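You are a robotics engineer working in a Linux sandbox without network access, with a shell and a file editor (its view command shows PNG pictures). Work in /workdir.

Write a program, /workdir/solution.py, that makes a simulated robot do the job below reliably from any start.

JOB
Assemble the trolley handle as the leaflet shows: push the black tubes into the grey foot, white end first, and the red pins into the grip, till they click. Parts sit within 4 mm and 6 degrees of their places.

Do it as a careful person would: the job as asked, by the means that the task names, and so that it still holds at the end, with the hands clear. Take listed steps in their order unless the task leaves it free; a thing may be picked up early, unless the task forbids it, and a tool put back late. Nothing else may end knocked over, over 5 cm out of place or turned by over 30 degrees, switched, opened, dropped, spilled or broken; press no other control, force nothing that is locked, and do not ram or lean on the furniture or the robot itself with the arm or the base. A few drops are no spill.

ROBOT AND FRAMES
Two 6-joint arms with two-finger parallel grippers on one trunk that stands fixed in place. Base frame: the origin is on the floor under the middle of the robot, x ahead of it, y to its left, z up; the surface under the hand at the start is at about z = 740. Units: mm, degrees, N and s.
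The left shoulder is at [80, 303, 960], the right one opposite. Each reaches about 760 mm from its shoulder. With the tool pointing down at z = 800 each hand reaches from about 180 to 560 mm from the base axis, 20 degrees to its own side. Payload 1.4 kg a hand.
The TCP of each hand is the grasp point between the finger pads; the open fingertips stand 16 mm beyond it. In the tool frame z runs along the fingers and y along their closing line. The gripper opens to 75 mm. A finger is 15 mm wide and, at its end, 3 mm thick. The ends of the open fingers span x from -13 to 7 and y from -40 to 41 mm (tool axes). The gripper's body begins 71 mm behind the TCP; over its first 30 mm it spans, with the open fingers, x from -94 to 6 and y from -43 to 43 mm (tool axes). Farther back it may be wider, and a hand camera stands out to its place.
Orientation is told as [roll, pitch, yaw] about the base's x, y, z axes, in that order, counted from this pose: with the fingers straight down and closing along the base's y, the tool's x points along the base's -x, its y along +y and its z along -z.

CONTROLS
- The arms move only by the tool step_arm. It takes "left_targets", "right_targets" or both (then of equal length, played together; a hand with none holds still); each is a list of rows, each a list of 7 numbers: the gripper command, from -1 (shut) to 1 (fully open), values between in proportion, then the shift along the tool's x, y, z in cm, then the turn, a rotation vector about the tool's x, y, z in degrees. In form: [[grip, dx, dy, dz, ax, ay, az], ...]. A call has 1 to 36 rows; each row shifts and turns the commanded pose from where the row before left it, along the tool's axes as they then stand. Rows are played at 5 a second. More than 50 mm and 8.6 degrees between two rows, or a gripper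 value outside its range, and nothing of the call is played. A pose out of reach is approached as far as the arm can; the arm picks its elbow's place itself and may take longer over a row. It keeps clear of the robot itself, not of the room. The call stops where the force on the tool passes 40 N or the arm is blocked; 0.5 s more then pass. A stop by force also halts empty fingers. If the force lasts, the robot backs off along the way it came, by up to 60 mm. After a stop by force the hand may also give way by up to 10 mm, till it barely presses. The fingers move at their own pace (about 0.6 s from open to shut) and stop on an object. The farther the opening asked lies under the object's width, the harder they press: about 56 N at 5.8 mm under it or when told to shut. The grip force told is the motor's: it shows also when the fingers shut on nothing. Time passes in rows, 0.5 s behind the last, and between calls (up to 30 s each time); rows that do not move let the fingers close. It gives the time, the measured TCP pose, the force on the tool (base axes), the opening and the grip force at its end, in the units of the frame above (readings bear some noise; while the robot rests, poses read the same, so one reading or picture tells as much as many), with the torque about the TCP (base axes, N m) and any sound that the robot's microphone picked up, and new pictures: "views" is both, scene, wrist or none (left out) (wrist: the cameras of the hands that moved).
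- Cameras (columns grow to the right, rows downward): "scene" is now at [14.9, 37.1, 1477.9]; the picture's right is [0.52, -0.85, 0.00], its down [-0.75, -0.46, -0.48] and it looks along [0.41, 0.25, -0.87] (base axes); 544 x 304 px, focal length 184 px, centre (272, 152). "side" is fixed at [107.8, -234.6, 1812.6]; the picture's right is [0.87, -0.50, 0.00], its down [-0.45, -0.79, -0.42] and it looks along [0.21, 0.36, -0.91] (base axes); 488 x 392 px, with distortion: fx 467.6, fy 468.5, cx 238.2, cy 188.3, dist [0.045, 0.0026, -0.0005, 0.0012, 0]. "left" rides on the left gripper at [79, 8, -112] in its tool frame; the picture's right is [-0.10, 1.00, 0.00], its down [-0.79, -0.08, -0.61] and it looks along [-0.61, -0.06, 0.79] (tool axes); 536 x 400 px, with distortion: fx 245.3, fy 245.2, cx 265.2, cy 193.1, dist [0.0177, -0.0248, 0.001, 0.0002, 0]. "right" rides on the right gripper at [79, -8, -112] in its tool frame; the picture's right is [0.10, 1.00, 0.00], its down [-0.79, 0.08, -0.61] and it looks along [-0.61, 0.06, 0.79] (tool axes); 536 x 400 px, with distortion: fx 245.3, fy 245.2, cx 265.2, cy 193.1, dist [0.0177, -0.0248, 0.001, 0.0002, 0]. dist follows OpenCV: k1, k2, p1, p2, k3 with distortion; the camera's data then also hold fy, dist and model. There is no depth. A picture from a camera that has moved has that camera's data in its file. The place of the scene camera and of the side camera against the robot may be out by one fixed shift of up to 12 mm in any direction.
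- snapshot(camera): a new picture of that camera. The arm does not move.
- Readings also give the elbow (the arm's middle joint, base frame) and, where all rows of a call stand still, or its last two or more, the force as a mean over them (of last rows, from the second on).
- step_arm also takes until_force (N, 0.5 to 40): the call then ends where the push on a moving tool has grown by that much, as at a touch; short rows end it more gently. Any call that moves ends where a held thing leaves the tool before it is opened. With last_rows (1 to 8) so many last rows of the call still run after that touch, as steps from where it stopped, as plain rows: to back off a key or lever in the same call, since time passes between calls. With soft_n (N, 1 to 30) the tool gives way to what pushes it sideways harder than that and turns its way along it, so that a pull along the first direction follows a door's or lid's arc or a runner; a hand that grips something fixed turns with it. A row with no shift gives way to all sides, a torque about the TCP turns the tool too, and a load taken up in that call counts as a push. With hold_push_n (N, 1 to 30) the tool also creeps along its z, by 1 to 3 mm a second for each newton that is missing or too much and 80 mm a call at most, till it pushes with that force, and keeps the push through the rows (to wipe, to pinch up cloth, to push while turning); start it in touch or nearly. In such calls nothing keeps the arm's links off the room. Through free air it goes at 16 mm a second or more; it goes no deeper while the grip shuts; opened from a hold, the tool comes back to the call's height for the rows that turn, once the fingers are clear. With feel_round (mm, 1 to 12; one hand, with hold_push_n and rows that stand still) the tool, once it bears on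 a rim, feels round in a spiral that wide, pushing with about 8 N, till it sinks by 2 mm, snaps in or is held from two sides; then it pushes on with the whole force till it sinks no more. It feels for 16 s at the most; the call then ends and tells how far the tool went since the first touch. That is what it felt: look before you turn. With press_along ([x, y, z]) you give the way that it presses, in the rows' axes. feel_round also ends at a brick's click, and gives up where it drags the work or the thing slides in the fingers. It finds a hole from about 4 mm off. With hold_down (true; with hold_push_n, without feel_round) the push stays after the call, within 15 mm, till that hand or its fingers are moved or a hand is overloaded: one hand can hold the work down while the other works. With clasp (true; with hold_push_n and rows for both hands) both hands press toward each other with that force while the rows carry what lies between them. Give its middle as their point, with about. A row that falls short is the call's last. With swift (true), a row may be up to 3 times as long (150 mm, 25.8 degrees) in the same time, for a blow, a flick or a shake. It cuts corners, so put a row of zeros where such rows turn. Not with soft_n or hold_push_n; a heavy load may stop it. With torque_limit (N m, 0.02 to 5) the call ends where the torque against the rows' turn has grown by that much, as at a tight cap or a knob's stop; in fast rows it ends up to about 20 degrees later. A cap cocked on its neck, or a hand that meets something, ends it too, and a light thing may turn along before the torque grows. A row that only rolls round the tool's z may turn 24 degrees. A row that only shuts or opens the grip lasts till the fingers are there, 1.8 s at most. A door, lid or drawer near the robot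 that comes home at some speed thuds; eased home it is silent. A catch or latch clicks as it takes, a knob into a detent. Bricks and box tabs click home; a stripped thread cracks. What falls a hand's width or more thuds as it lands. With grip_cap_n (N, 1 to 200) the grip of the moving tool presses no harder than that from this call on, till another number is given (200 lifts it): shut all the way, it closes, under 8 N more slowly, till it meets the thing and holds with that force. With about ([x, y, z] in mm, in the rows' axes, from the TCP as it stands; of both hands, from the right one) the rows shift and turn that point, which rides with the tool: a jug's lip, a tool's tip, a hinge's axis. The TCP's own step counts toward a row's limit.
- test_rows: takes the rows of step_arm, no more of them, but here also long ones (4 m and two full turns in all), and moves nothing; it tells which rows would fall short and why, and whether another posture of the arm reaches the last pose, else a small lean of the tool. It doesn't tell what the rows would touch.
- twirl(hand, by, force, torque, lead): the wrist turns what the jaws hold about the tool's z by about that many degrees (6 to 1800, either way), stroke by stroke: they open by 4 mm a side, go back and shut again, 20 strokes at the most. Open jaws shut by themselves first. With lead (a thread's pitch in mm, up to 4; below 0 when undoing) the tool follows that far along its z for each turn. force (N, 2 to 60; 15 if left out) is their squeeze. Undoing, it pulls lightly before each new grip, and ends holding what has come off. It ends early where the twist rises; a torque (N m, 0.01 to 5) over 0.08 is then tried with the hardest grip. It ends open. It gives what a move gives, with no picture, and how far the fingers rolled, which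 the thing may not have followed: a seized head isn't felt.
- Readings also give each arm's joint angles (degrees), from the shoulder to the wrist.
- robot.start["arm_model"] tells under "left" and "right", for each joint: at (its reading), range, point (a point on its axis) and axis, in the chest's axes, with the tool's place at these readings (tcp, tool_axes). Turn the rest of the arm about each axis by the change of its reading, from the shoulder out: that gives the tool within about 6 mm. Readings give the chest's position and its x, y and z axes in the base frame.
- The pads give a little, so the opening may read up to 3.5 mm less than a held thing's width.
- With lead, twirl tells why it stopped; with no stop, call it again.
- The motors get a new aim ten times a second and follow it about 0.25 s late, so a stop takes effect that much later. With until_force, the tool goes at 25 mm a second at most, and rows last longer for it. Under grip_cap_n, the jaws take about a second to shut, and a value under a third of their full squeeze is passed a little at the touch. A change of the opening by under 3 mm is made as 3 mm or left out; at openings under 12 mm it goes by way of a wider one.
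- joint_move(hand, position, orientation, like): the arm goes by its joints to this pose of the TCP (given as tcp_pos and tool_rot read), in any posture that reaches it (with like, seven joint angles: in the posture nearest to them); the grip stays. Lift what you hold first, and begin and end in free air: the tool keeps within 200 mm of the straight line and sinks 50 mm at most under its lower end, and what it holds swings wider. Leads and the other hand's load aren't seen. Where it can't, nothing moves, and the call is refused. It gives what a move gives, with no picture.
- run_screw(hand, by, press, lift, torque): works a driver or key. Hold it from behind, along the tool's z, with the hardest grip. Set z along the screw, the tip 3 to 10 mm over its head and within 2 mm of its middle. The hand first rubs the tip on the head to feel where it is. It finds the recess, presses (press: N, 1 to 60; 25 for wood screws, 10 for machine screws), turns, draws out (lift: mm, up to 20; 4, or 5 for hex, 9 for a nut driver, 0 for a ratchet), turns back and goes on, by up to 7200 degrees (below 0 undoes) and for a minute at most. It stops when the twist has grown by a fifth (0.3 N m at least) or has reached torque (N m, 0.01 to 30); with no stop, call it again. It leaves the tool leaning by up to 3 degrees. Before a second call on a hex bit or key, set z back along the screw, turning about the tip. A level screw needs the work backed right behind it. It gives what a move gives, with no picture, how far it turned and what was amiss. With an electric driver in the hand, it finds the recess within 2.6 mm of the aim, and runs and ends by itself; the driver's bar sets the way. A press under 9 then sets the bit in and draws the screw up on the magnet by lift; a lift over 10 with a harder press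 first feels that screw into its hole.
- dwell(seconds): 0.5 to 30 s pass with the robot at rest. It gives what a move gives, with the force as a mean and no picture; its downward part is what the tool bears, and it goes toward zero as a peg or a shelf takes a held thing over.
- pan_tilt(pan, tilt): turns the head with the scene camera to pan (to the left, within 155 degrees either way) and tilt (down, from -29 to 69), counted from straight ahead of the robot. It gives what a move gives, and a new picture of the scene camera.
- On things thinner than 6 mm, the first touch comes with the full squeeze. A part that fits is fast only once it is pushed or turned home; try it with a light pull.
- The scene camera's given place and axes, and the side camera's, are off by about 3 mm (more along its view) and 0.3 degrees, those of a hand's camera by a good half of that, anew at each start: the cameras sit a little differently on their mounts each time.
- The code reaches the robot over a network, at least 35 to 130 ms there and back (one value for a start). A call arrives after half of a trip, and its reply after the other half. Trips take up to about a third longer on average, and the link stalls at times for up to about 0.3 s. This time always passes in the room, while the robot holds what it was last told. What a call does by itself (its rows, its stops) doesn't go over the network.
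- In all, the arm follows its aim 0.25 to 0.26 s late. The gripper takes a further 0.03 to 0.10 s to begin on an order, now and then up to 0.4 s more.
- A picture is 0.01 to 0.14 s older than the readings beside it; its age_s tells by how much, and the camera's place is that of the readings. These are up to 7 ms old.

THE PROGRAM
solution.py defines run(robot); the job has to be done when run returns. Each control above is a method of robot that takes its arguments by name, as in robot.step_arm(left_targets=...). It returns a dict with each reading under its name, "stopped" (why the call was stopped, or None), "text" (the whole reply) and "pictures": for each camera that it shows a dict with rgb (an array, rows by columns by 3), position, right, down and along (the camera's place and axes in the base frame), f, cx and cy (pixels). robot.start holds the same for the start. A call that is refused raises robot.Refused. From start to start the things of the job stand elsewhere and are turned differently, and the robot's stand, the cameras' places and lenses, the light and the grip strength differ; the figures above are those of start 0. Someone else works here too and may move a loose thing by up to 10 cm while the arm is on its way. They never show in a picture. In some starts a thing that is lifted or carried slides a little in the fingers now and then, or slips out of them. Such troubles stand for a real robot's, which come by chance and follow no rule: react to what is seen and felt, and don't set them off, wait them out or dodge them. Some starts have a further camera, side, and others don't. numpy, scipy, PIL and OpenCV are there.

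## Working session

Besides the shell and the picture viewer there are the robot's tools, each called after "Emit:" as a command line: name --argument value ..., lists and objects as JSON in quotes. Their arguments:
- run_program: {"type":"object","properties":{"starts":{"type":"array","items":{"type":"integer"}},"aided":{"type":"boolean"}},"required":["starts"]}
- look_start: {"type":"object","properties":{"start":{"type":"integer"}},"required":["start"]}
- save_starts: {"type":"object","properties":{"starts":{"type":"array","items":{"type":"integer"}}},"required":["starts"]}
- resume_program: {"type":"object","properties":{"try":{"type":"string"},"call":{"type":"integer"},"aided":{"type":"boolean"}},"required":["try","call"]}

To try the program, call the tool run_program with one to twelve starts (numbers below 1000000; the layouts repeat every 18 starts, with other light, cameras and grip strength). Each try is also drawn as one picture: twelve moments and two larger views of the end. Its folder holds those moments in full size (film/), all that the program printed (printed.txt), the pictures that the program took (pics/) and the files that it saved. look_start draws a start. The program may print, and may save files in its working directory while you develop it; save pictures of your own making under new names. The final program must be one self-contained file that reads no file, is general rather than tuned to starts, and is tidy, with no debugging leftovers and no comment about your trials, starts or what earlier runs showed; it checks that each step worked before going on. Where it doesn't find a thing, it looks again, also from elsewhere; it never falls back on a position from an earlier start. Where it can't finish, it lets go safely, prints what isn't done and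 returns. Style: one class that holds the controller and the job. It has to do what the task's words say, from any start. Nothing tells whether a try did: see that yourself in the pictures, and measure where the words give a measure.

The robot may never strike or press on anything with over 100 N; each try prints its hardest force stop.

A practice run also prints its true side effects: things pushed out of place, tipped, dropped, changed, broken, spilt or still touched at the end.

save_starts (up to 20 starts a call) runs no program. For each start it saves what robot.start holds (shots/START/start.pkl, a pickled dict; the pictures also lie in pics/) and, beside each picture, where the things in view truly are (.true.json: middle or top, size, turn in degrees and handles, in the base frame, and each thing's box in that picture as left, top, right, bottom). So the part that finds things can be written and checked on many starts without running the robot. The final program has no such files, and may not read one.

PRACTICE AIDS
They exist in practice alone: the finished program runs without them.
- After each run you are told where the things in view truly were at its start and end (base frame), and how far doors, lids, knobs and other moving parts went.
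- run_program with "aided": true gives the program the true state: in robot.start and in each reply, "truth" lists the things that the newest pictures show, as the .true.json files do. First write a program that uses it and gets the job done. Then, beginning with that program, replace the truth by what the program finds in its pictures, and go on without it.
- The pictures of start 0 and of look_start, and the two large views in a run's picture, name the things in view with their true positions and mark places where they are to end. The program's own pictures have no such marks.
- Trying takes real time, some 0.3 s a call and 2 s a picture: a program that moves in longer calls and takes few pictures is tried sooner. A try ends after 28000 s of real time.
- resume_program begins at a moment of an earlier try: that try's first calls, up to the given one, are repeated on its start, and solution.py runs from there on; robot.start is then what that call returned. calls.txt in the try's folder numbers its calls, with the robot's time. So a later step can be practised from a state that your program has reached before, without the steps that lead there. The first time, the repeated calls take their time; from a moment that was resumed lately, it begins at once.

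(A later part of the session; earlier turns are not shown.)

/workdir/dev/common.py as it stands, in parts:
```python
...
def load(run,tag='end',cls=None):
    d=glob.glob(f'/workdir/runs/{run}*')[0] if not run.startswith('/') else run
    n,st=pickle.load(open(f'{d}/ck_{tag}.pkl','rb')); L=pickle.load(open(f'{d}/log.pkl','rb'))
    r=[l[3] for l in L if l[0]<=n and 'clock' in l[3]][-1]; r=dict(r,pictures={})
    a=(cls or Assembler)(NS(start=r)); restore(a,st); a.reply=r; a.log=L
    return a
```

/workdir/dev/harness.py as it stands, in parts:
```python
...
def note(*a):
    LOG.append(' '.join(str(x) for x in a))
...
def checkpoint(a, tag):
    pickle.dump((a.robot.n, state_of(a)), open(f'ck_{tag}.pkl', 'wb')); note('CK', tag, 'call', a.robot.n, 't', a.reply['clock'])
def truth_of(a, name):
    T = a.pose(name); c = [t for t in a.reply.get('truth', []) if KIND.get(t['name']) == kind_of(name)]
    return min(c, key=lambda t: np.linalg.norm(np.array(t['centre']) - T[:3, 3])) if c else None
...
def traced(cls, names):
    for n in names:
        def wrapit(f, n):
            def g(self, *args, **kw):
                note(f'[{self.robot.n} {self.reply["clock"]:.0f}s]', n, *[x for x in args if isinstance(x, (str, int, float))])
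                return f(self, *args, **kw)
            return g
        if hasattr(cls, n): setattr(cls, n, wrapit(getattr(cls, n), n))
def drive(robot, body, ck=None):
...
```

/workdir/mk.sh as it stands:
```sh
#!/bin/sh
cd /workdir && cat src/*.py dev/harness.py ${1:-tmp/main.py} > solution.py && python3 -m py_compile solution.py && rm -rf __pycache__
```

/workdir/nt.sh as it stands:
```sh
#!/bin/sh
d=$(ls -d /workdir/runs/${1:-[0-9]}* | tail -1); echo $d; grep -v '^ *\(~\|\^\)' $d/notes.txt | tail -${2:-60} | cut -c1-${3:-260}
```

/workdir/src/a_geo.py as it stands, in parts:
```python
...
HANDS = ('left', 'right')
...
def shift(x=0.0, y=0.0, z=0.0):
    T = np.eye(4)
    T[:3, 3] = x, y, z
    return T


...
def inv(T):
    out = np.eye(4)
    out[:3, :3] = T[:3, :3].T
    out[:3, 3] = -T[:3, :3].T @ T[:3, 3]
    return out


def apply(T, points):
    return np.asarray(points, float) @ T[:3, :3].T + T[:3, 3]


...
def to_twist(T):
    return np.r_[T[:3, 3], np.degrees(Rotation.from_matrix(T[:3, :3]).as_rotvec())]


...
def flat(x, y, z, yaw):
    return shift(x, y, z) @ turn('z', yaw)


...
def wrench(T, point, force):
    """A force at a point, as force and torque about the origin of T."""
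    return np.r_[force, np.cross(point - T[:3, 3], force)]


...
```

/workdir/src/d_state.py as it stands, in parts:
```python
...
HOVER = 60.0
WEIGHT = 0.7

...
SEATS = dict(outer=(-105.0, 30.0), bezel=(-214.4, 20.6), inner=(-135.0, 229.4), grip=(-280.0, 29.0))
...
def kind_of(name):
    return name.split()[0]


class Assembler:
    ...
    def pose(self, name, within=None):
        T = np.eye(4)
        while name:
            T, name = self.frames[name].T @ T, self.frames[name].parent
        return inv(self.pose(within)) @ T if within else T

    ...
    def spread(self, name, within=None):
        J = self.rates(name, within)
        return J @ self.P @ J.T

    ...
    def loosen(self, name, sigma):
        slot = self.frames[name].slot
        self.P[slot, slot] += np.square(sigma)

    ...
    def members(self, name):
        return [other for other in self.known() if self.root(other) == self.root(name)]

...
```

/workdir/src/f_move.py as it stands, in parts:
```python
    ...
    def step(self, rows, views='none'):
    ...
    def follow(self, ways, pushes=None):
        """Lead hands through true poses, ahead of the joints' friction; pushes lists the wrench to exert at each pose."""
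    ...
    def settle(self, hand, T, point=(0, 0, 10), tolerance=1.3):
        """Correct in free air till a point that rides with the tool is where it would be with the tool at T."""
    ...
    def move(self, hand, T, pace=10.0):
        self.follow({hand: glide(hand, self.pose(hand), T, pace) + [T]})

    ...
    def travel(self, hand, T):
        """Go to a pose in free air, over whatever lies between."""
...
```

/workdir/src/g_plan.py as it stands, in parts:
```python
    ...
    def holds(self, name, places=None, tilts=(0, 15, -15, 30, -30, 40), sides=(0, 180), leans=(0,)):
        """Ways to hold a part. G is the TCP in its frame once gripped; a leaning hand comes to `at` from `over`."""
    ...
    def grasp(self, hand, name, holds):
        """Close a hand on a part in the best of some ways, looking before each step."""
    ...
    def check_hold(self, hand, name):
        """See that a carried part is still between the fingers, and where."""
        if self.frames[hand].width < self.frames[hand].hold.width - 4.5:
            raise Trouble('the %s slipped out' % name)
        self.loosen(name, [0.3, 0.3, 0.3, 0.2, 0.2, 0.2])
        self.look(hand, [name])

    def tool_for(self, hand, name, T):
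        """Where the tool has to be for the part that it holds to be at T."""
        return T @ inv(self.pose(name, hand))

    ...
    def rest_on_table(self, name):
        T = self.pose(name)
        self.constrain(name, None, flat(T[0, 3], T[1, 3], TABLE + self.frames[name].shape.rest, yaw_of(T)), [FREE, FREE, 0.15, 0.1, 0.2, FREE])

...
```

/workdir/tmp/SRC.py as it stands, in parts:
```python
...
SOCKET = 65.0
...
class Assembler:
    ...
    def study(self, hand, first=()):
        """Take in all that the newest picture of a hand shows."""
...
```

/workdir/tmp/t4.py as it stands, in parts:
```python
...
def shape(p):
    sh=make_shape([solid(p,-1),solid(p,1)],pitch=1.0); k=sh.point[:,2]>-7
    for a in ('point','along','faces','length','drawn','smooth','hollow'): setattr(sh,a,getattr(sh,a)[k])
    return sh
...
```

```bash
cd /workdir && cat >> src/h_job.py <<'EOF'

    def seat(self, name, x, gap=0.0):
        return self.pose('foot') @ shift(x, SEATS[kind_of(name)][0] - gap, 0)

    def nose(self, name, x):
        """The point, in a part's frame, that enters first."""
        return np.array([0, np.array(self.frames[name].shape.boxes)[:, 3].max(), 0])

    def offset(self, name, x):
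        """Where a part's nose is against its seat: across, along (negative: still to go) and up."""
        nose = self.nose(name, x)
        return apply(inv(self.seat(name, x)) @ self.pose(name), nose) - nose

    def steady(self, name, holds):
        """Take hold of the work with the left hand and press it to the table."""
        self.grasp('left', name, holds)
        arm = self.frames['left']
        self.rest_on_table('foot')
        arm.anchor = self.pose('left')
        self.follow({'left': [arm.anchor] * 5}, {'left': np.outer(np.linspace(0.2, 1, 5), (0, 0, -HOLD_DOWN, 0, 0, 0))})

    def watch(self, name):
        """Look at the work with both hands' cameras."""
        self.step({hand: [[self.grip[hand]] + [0.0] * 6] for hand in HANDS}, views='wrist')
        self.loosen('foot', [0.2, 0.2, 0.2, 0.1, 0.1, 0.1])
        self.loosen(name, [0.1, 0.2, 0.2, 0.2, 0.1, 0.1])
        self.rest_on_table('foot')
        for hand in HANDS:
            self.study(hand, self.members('foot') + [name])

    def aim(self, name, x, gap):
        """Bring the part in the right hand in line with its seat."""
        for _ in range(4):
            self.watch(name)
            if np.linalg.norm((self.offset(name, x) + (0, gap, 0)) * (1, 0.4, 1)) < 1:
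                break
            T = self.tool_for('right', name, self.seat(name, x, gap))
            self.move('right', T, 4)
            self.settle('right', T, apply(self.pose(name, 'right'), self.nose(name, x)), 1.0)

    def shove(self, name, x, gaps, forces, sway=None):
        """Lead the part along its line while both hands push against each other."""
        line, anchor = self.seat(name, x), self.frames['left'].anchor
        point, way = apply(line, self.nose(name, x)), line[:3, 1] * (1, 1, 0)
        sway = np.zeros((len(gaps), 2)) if sway is None else sway
        poses = [self.tool_for('right', name, line @ shift(a, -gap, b)) for gap, (a, b) in zip(gaps, sway)]
        self.follow({'right': poses, 'left': [anchor] * len(poses)},
                    {'right': [wrench(T, point, force * way) for T, force in zip(poses, forces)],
                     'left': [wrench(anchor, point, -force * way) + (0, 0, -HOLD_DOWN, 0, 0, 0) for force in forces]})
EOF
sed -i 's/^WEIGHT = 0.7/WEIGHT = 0.7\nHOLD_DOWN = 10.0/' src/d_state.py
cat >> dev/harness.py <<'EOF'
def status(a, name, x, tag=''):
    r = a.reply; rel = to_twist(inv(a.seat(name, x)) @ a.pose(name)); extra = [l for l in r['text'].split('\n') if 'click' in l or 'sound' in l or 'heard' in l]
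    note(tag, f'[{a.robot.n}]', 'off', a.offset(name, x), 'rot', rel[3:], 'FR', r['right_ft_force'], 'FL', r['left_ft_force'], 'w', r['left_gripper_width'], r['right_gripper_width'], *extra)
def truth_rel(a, name, x):
    f, t = truth_of(a, 'foot'), truth_of(a, name)
    if f and t:
        d = apply(inv(flat(*f['centre'], f['yaw'])), t['centre']); s = a.spread(name, 'foot')
        note('     true', d, 'yaw', t['yaw'], f['yaw'], 'z', t['foot_top_z'], f['foot_top_z'], 'est', a.pose(name, 'foot')[:3, 3], 'sd', np.sqrt(np.diag(s)).round(2).tolist())
EOF
cat > tmp/main.py <<'EOF'
traced(Assembler, ['survey', 'search', 'peek', 'grasp', 'lift', 'release', 'shift_part', 'overview', 'fetch', 'relocate'])
def body(a):
    name, x = 'outer 1', -SOCKET
    a.travel('right', a.tool_for('right', name, shift(0, 0, 45) @ a.seat(name, x, 45)))
    a.check_hold('right', name)
    a.move('right', a.tool_for('right', name, shift(0, 0, 4) @ a.seat(name, x, 45)))
    a.steady('foot', a.holds('foot', [(-30, 2.85, 0, 34.3)], (0,)))
    a.aim(name, x, 36); status(a, name, x); truth_rel(a, name, x); checkpoint(a, 'aimed')
    a.shove(name, x, np.linspace(35, 18, 9), np.zeros(9)); status(a, name, x)
    a.watch(name); status(a, name, x); truth_rel(a, name, x)
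    last = 0
    for F in (1, 2, 4, 7, 10, 14, 18, 23, 28, 34):
        g = -a.offset(name, x)[1]
        a.shove(name, x, np.linspace(g, max(g - 8, 0), 5), np.linspace(last, F, 5)); status(a, name, x, F); last = F
        if F in (4, 14) or a.clicks: a.watch(name); truth_rel(a, name, x)
        if a.clicks: break
    a.shove(name, x, [-a.offset(name, x)[1]] * 8, np.linspace(last, 0, 8)); status(a, name, x, 0)
    a.watch(name); truth_rel(a, name, x)
def run(robot): drive(robot, body, '/workdir/runs/018_start0/ck_fetched.pkl')
EOF
./mk.sh
```

```text
(no output)
```

Emit:
resume_program --try "018_start0" --call 83 --aided true

```text
start 0: the program ran to its end; ended at 183 s after 7 calls; force stops 0; side effects: th outer1 is still touched; picture: runs/019_start0/film.png
truly, at the start (base frame, mm): handle foot middle [447.0, 342.0, 753.0], turned -30.0 degrees; guide bezel middle [420.0, 470.0, 753.0], turned -15.0 degrees; inner tube middle [224.0, -28.0, 747.0], turned 4.0 degrees; inner tube middle [300.0, -51.0, 747.0], turned -4.0 degrees; hand grip middle [427.0, 50.0, 753.0], turned 79.0 degrees; outer tube middle [232.0, 252.0, 749.0], turned -1.0 degrees; outer tube middle [289.0, 264.0, 749.0], turned 4.0 degrees; lock pin middle [417.0, -194.0, 748.0], turned -60.0 degrees; lock pin middle [506.0, -32.0, 748.0], turned -4.0 degrees; pin block middle [278.0, -315.0, 750.0], turned -90.0 degrees
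truly, at the end (base frame, mm): handle foot middle [449.0, 348.0, 753.0], turned -36.0 degrees; guide bezel middle [420.0, 470.0, 753.0], turned -15.0 degrees; inner tube middle [224.0, -28.0, 747.0], turned 4.0 degrees; inner tube middle [300.0, -51.0, 747.0], turned -4.0 degrees; hand grip middle [467.0, -404.0, 753.0], turned -85.0 degrees; outer tube middle [232.0, 252.0, 749.0], turned -1.0 degrees; outer tube middle [371.0, 45.0, 753.0], turned 5.0 degrees; lock pin middle [417.0, -194.0, 748.0], turned -60.0 degrees; lock pin middle [506.0, -32.0, 748.0], turned -4.0 degrees; leaflet middle [702.0, 114.0, 873.0], turned -91.0 degrees; pin block middle [278.0, -315.0, 750.0], turned -90.0 degrees
Traceback (most recent call last):
  File "solution.py", line 1542, in drive
    body(a)
    ~~~~^^^
  File "solution.py", line 1562, in body
    a.steady('foot', a.holds('foot', [(-30, 2.85, 0, 34.3)], (0,)))
    ~~~~~~~~^^^^^^^^^^^^^^^^^^^^^^^^^^^^^^^^^^^^^^^^^^^^^^^^^^^^^^^
  File "solution.py", line 1451, in steady
    self.grasp('left', name, holds)
    ~~~~~~~~~~^^^^^^^^^^^^^^^^^^^^^
  File "solution.py", line 1530, in g
    return f(self, *args, **kw)
  File "solution.py", line 1243, in grasp
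    raise Trouble('the %s is not where it was' % name)
<run_path>.Trouble: the foot is not where it was
```

```bash
cd /workdir && ./nt.sh
```

```text
/workdir/runs/019_start0
[87 179s] grasp left foot
Traceback (most recent call last):
  File "solution.py", line 1542, in drive
    body(a)
  File "solution.py", line 1562, in body
    a.steady('foot', a.holds('foot', [(-30, 2.85, 0, 34.3)], (0,)))
  File "solution.py", line 1451, in steady
    self.grasp('left', name, holds)
  File "solution.py", line 1530, in g
    return f(self, *args, **kw)
  File "solution.py", line 1243, in grasp
    raise Trouble('the %s is not where it was' % name)
<run_path>.Trouble: the foot is not where it was

cpu 2
CK end call 90 t 183.2
```

View /workdir/runs/019_start0/film.png

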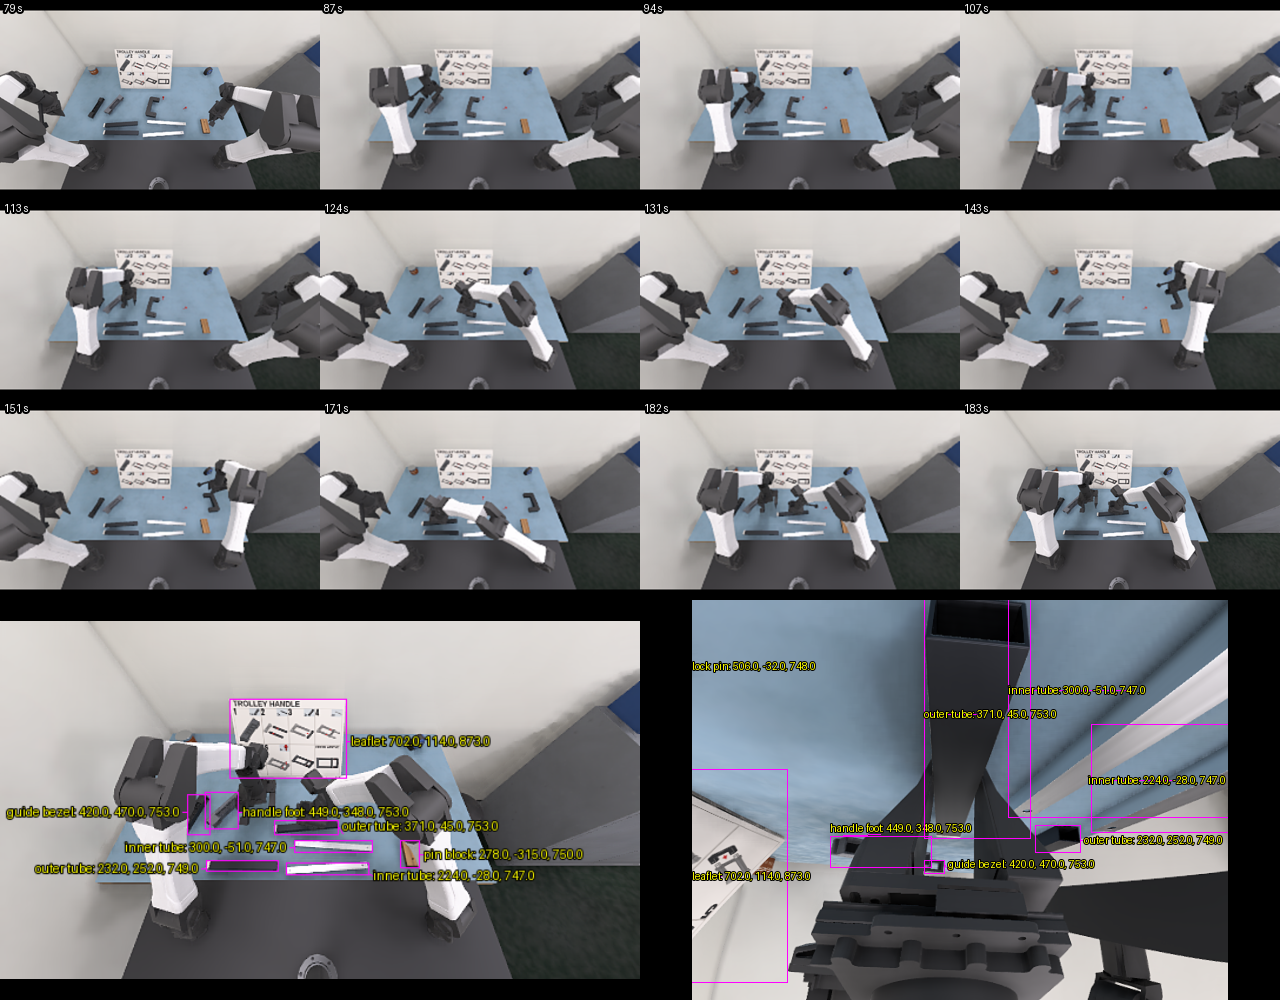

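```bash
cd /workdir && head -5 runs/019_start0/calls.txt; sed -n '26,52p' runs/019_start0/calls.txt | tr '\n' ';'; echo; sed -n '1,60p' runs/018_start0/calls.txt | tr '\n' ';'; python3 - <<'EOF'
import pickle
L=pickle.load(open('/workdir/runs/019_start0/log.pkl','rb'))
print([(t['name'],t['centre'],t['yaw']) for t in L[0][3].get('truth',[])])
EOF
```

```text
1 3.7 s step_arm
2 6.5 s step_arm
3 8.0 s pan_tilt
4 16.1 s step_arm
5 19.3 s step_arm
26 79.7 s step_arm;27 80.8 s test_rows;28 83.6 s step_arm;29 83.7 s test_rows;30 87.3 s step_arm;31 88.1 s step_arm;32 90.2 s step_arm;33 91.2 s step_arm;34 92.0 s step_arm;35 94.3 s step_arm;36 95.3 s step_arm;37 96.3 s step_arm;38 97.3 s step_arm;39 98.5 s step_arm;40 100.1 s step_arm;41 100.9 s step_arm;42 101.2 s test_rows;43 103.6 s step_arm;44 104.4 s step_arm;45 106.7 s step_arm;46 107.7 s step_arm;47 109.3 s step_arm;48 110.5 s step_arm;49 112.9 s step_arm;50 113.7 s step_arm;51 114.4 s test_rows;52 118.0 s step_arm;
1 3.7 s step_arm;2 6.5 s step_arm;3 8.0 s pan_tilt;4 16.1 s step_arm;5 19.3 s step_arm;6 20.1 s step_arm;7 25.3 s step_arm;8 26.1 s step_arm;9 31.9 s step_arm;10 32.7 s step_arm;11 36.8 s step_arm;12 37.6 s step_arm;13 44.4 s step_arm;14 45.8 s step_arm;15 50.9 s step_arm;16 51.7 s step_arm;17 56.6 s step_arm;18 57.4 s step_arm;19 63.3 s step_arm;20 64.1 s step_arm;21 67.9 s step_arm;22 68.7 s step_arm;23 74.3 s step_arm;24 75.1 s step_arm;25 78.9 s step_arm;26 79.7 s step_arm;27 80.8 s test_rows;28 83.6 s step_arm;29 83.7 s test_rows;30 87.3 s step_arm;31 88.1 s step_arm;32 90.2 s step_arm;33 91.2 s step_arm;34 92.0 s step_arm;35 94.3 s step_arm;36 95.3 s step_arm;37 96.3 s step_arm;38 97.3 s step_arm;39 98.5 s step_arm;40 100.5 s step_arm;41 101.2 s step_arm;42 101.6 s test_rows;43 104.0 s step_arm;44 104.8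 s step_arm;45 107.1 s step_arm;46 108.1 s step_arm;47 109.7 s step_arm;48 110.9 s step_arm;49 113.3 s step_arm;50 114.0 s step_arm;51 114.8 s test_rows;52 118.3 s step_arm;53 118.5 s test_rows;54 123.9 s step_arm;55 124.7 s step_arm;56 126.7 s step_arm;57 127.6 s step_arm;58 128.4 s step_arm;59 130.9 s step_arm;60 132.1 s step_arm;[('handle foot', [449.0, 348.0, 753.0], -36.0), ('guide bezel', [420.0, 470.0, 753.0], -15.0), ('inner tube', [224.0, -28.0, 747.0], 4.0), ('inner tube', [300.0, -51.0, 747.0], -4.0), ('hand grip', [467.0, -404.0, 753.0], -85.0), ('outer tube', [232.0, 252.0, 749.0], -1.0), ('outer tube', [292.0, 262.0, 786.0], 5.0), ('lock pin', [417.0, -194.0, 748.0], -60.0), ('lock pin', [506.0, -32.0, 748.0], -4.0), ('leaflet', [702.0, 114.0, 873.0], -91.0)]
```

```bash
cd /workdir && ls -la . src dev tmp runs | head -150 && wc src/*.py
```

```text
.:
total 132
drwxr-xr-x  9 agent agent  4096 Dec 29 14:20 .
drwxr-xr-x 22 root  root   4096 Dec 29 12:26 ..
drwxr-xr-x  2 agent agent  4096 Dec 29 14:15 dev
-rwxr-xr-x  1 agent agent   144 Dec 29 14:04 mk.sh
-rwxr-xr-x  1 agent agent   141 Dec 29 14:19 nt.sh
drwxr-xr-x  2 agent agent  4096 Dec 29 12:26 pics
drwxr-xr-x 41 agent agent  4096 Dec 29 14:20 runs
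drwxr-xr-x 20 agent agent  4096 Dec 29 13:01 shots
-rw-r--r--  1 agent agent 83390 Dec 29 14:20 solution.py
drwxr-xr-x  2 agent agent  4096 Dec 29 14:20 src
drwxr-xr-x  3 agent agent  4096 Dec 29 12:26 start0
drwxr-xr-x  2 agent agent  4096 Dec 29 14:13 tmp

dev:
total 108
drwxr-xr-x 2 agent agent  4096 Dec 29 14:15 .
drwxr-xr-x 9 agent agent  4096 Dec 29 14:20 ..
-rw-r--r-- 1 agent agent  2034 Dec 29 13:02 base0.py
-rw-r--r-- 1 agent agent  4393 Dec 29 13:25 bundle.py
-rw-r--r-- 1 agent agent  2769 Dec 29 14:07 common.py
-rw-r--r-- 1 agent agent  4193 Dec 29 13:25 fitdev.py
-rw-r--r-- 1 agent agent  1887 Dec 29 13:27 fiterr.py
-rw-r--r-- 1 agent agent  1582 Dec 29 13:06 fitkin.py
-rw-r--r-- 1 agent agent  3495 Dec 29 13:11 geo.py
-rw-r--r-- 1 agent agent  3767 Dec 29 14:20 harness.py
-rw-r--r-- 1 agent agent 21379 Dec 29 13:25 lib.py
-rw-r--r-- 1 agent agent  1524 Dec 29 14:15 mock.py
-rw-r--r-- 1 agent agent  2390 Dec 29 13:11 mot0.py
-rw-r--r-- 1 agent agent  2963 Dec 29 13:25 parts_fit.py
-rw-r--r-- 1 agent agent  4295 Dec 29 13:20 shapes.py
-rw-r--r-- 1 agent agent  1018 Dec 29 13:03 sheet.py
-rw-r--r-- 1 agent agent   271 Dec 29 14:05 sub.py
-rw-r--r-- 1 agent agent  6433 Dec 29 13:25 vis.py

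runs:
total 164
drwxr-xr-x 41 agent agent 4096 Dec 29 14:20 .
drwxr-xr-x  9 agent agent 4096 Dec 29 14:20 ..
drwxr-xr-x  3 agent agent 4096 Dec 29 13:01 002_start1
drwxr-xr-x  3 agent agent 4096 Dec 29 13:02 003_start17
drwxr-xr-x  4 agent agent 4096 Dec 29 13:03 004_start0
drwxr-xr-x  4 agent agent 4096 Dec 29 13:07 005_start0
drwxr-xr-x  4 agent agent 4096 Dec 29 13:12 006_start0
drwxr-xr-x  4 agent agent 4096 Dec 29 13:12 006_start13
drwxr-xr-x  4 agent agent 4096 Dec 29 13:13 006_start15
drwxr-xr-x  4 agent agent 4096 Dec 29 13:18 007_start0
drwxr-xr-x  4 agent agent 4096 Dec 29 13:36 008_start0
drwxr-xr-x  4 agent agent 4096 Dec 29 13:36 008_start1
drwxr-xr-x  4 agent agent 4096 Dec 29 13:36 008_start2
drwxr-xr-x  4 agent agent 4096 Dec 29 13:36 008_start3
drwxr-xr-x  4 agent agent 4096 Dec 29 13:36 008_start4
drwxr-xr-x  4 agent agent 4096 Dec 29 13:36 008_start5
drwxr-xr-x  4 agent agent 4096 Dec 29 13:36 008_start6
drwxr-xr-x  4 agent agent 4096 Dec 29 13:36 008_start7
drwxr-xr-x  4 agent agent 4096 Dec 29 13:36 008_start8
drwxr-xr-x  4 agent agent 4096 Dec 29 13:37 009_start10
drwxr-xr-x  4 agent agent 4096 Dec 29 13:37 009_start11
drwxr-xr-x  4 agent agent 4096 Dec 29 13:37 009_start12
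drwxr-xr-x  4 agent agent 4096 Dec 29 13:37 009_start13
drwxr-xr-x  4 agent agent 4096 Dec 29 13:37 009_start14
drwxr-xr-x  4 agent agent 4096 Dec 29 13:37 009_start15
drwxr-xr-x  4 agent agent 4096 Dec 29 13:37 009_start16
drwxr-xr-x  4 agent agent 4096 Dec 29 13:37 009_start17
drwxr-xr-x  4 agent agent 4096 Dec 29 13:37 009_start9
drwxr-xr-x  4 agent agent 4096 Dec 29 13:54 010_start0
drwxr-xr-x  4 agent agent 4096 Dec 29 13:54 010_start13
drwxr-xr-x  4 agent agent 4096 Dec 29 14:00 011_start0
drwxr-xr-x  4 agent agent 4096 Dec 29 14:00 011_start13
drwxr-xr-x  4 agent agent 4096 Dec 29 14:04 012_start0
drwxr-xr-x  4 agent agent 4096 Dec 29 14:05 013_start0
drwxr-xr-x  4 agent agent 4096 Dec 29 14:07 014_start0
drwxr-xr-x  4 agent agent 4096 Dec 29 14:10 015_start0
drwxr-xr-x  4 agent agent 4096 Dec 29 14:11 016_start0
drwxr-xr-x  4 agent agent 4096 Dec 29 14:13 017_start1
drwxr-xr-x  4 agent agent 4096 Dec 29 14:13 017_start2
drwxr-xr-x  4 agent agent 4096 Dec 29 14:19 018_start0
drwxr-xr-x  4 agent agent 4096 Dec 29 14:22 019_start0

src:
total 100
drwxr-xr-x 2 agent agent  4096 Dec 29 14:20 .
drwxr-xr-x 9 agent agent  4096 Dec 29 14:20 ..
-rw-r--r-- 1 agent agent  6121 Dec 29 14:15 a_geo.py
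-rw-r--r-- 1 agent agent  9094 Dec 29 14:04 b_shapes.py
-rw-r--r-- 1 agent agent 15726 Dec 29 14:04 c_vision.py
-rw-r--r-- 1 agent agent  7915 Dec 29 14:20 d_state.py
-rw-r--r-- 1 agent agent 10463 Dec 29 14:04 e_see.py
-rw-r--r-- 1 agent agent  8256 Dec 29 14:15 f_move.py
-rw-r--r-- 1 agent agent 13602 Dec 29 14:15 g_plan.py
-rw-r--r-- 1 agent agent  7242 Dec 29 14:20 h_job.py

tmp:
total 79276
drwxr-xr-x 2 agent agent    4096 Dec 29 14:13 .
drwxr-xr-x 9 agent agent    4096 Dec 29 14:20 ..
-rw-r--r-- 1 agent agent   78862 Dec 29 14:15 SRC.py
-rw-r--r-- 1 agent agent 2265684 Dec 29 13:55 a.png
-rw-r--r-- 1 agent agent 2266000 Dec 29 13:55 b.png
-rw-r--r-- 1 agent agent   66840 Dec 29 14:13 bound.pkl
-rw-r--r-- 1 agent agent  176677 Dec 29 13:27 bundle.pkl
-rw-r--r-- 1 agent agent 2211867 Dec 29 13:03 c.png
-rw-r--r-- 1 agent agent     645 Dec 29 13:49 cal00.pkl
-rw-r--r-- 1 agent agent     645 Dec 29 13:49 cal01.pkl
-rw-r--r-- 1 agent agent     645 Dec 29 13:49 cal02.pkl
-rw-r--r-- 1 agent agent     645 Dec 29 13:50 cal03.pkl
-rw-r--r-- 1 agent agent     645 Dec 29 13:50 cal04.pkl
-rw-r--r-- 1 agent agent     645 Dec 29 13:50 cal05.pkl
-rw-r--r-- 1 agent agent     645 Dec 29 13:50 cal06.pkl
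-rw-r--r-- 1 agent agent     645 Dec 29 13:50 cal07.pkl
-rw-r--r-- 1 agent agent     645 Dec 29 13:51 cal08.pkl
-rw-r--r-- 1 agent agent     645 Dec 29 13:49 cal09.pkl
-rw-r--r-- 1 agent agent     645 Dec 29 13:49 cal10.pkl
-rw-r--r-- 1 agent agent     645 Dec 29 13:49 cal11.pkl
-rw-r--r-- 1 agent agent     645 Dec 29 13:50 cal12.pkl
-rw-r--r-- 1 agent agent     645 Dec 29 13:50 cal13.pkl
-rw-r--r-- 1 agent agent     645 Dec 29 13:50 cal14.pkl
-rw-r--r-- 1 agent agent     645 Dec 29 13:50 cal15.pkl
-rw-r--r-- 1 agent agent     645 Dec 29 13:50 cal16.pkl
-rw-r--r-- 1 agent agent     645 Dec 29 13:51 cal17.pkl
-rw-r--r-- 1 agent agent     615 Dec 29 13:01 lay.py
-rw-r--r-- 1 agent agent 1305957 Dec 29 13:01 leaf.png
-rw-r--r-- 1 agent agent   13214 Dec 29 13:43 m00.png
-rw-r--r-- 1 agent agent   11604 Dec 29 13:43 m01.png
-rw-r--r-- 1 agent agent    8949 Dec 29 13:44 m02.png
-rw-r--r-- 1 agent agent   14782 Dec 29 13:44 m03.png
-rw-r--r-- 1 agent agent    8423 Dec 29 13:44 m04.png
-rw-r--r-- 1 agent agent   11634 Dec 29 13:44 m05.png
-rw-r--r-- 1 agent agent    8947 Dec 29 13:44 m06.png
-rw-r--r-- 1 agent agent   10214 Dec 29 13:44 m07.png
-rw-r--r-- 1 agent agent    8648 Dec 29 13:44 m08.png
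-rw-r--r-- 1 agent agent   11245 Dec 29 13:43 m09.png
-rw-r--r-- 1 agent agent    8616 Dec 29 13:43 m10.png
-rw-r--r-- 1 agent agent    9726 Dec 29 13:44 m11.png
-rw-r--r-- 1 agent agent    9051 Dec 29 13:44 m12.png
-rw-r--r-- 1 agent agent    9993 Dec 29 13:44 m13.png
-rw-r--r-- 1 agent agent   10540 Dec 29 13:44 m14.png
-rw-r--r-- 1 agent agent   13668 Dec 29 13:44 m15.png
-rw-r--r-- 1 agent agent   10161 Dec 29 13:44 m16.png
-rw-r--r-- 1 agent agent    9698 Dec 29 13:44 m17.png
-rw-r--r-- 1 agent agent    1204 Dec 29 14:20 main.py
-rw-r--r-- 1 agent agent    1379 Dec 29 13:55 maps.py
-rw-r--r-- 1 agent agent    3088 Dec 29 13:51 o1
-rw-r--r-- 1 agent agent    3065 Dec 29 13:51 o2
-rw-r--r-- 1 agent agent 1631001 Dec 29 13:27 ov00.png
-rw-r--r-- 1 agent agent 1497587 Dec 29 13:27 ov01.png
-rw-r--r-- 1 agent agent 1478501 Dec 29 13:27 ov02.png
-rw-r--r-- 1 agent agent 1384788 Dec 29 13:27 ov03.png
  172   911  6121 src/a_geo.py
  164  1361  9094 src/b_shapes.py
  290  2100 15726 src/c_vision.py
  171   955  7915 src/d_state.py
  176  1172 10463 src/e_see.py
  146  1006  8256 src/f_move.py
  239  1615 13602 src/g_plan.py
  126   906  7242 src/h_job.py
 1484 10026 78419 total
```

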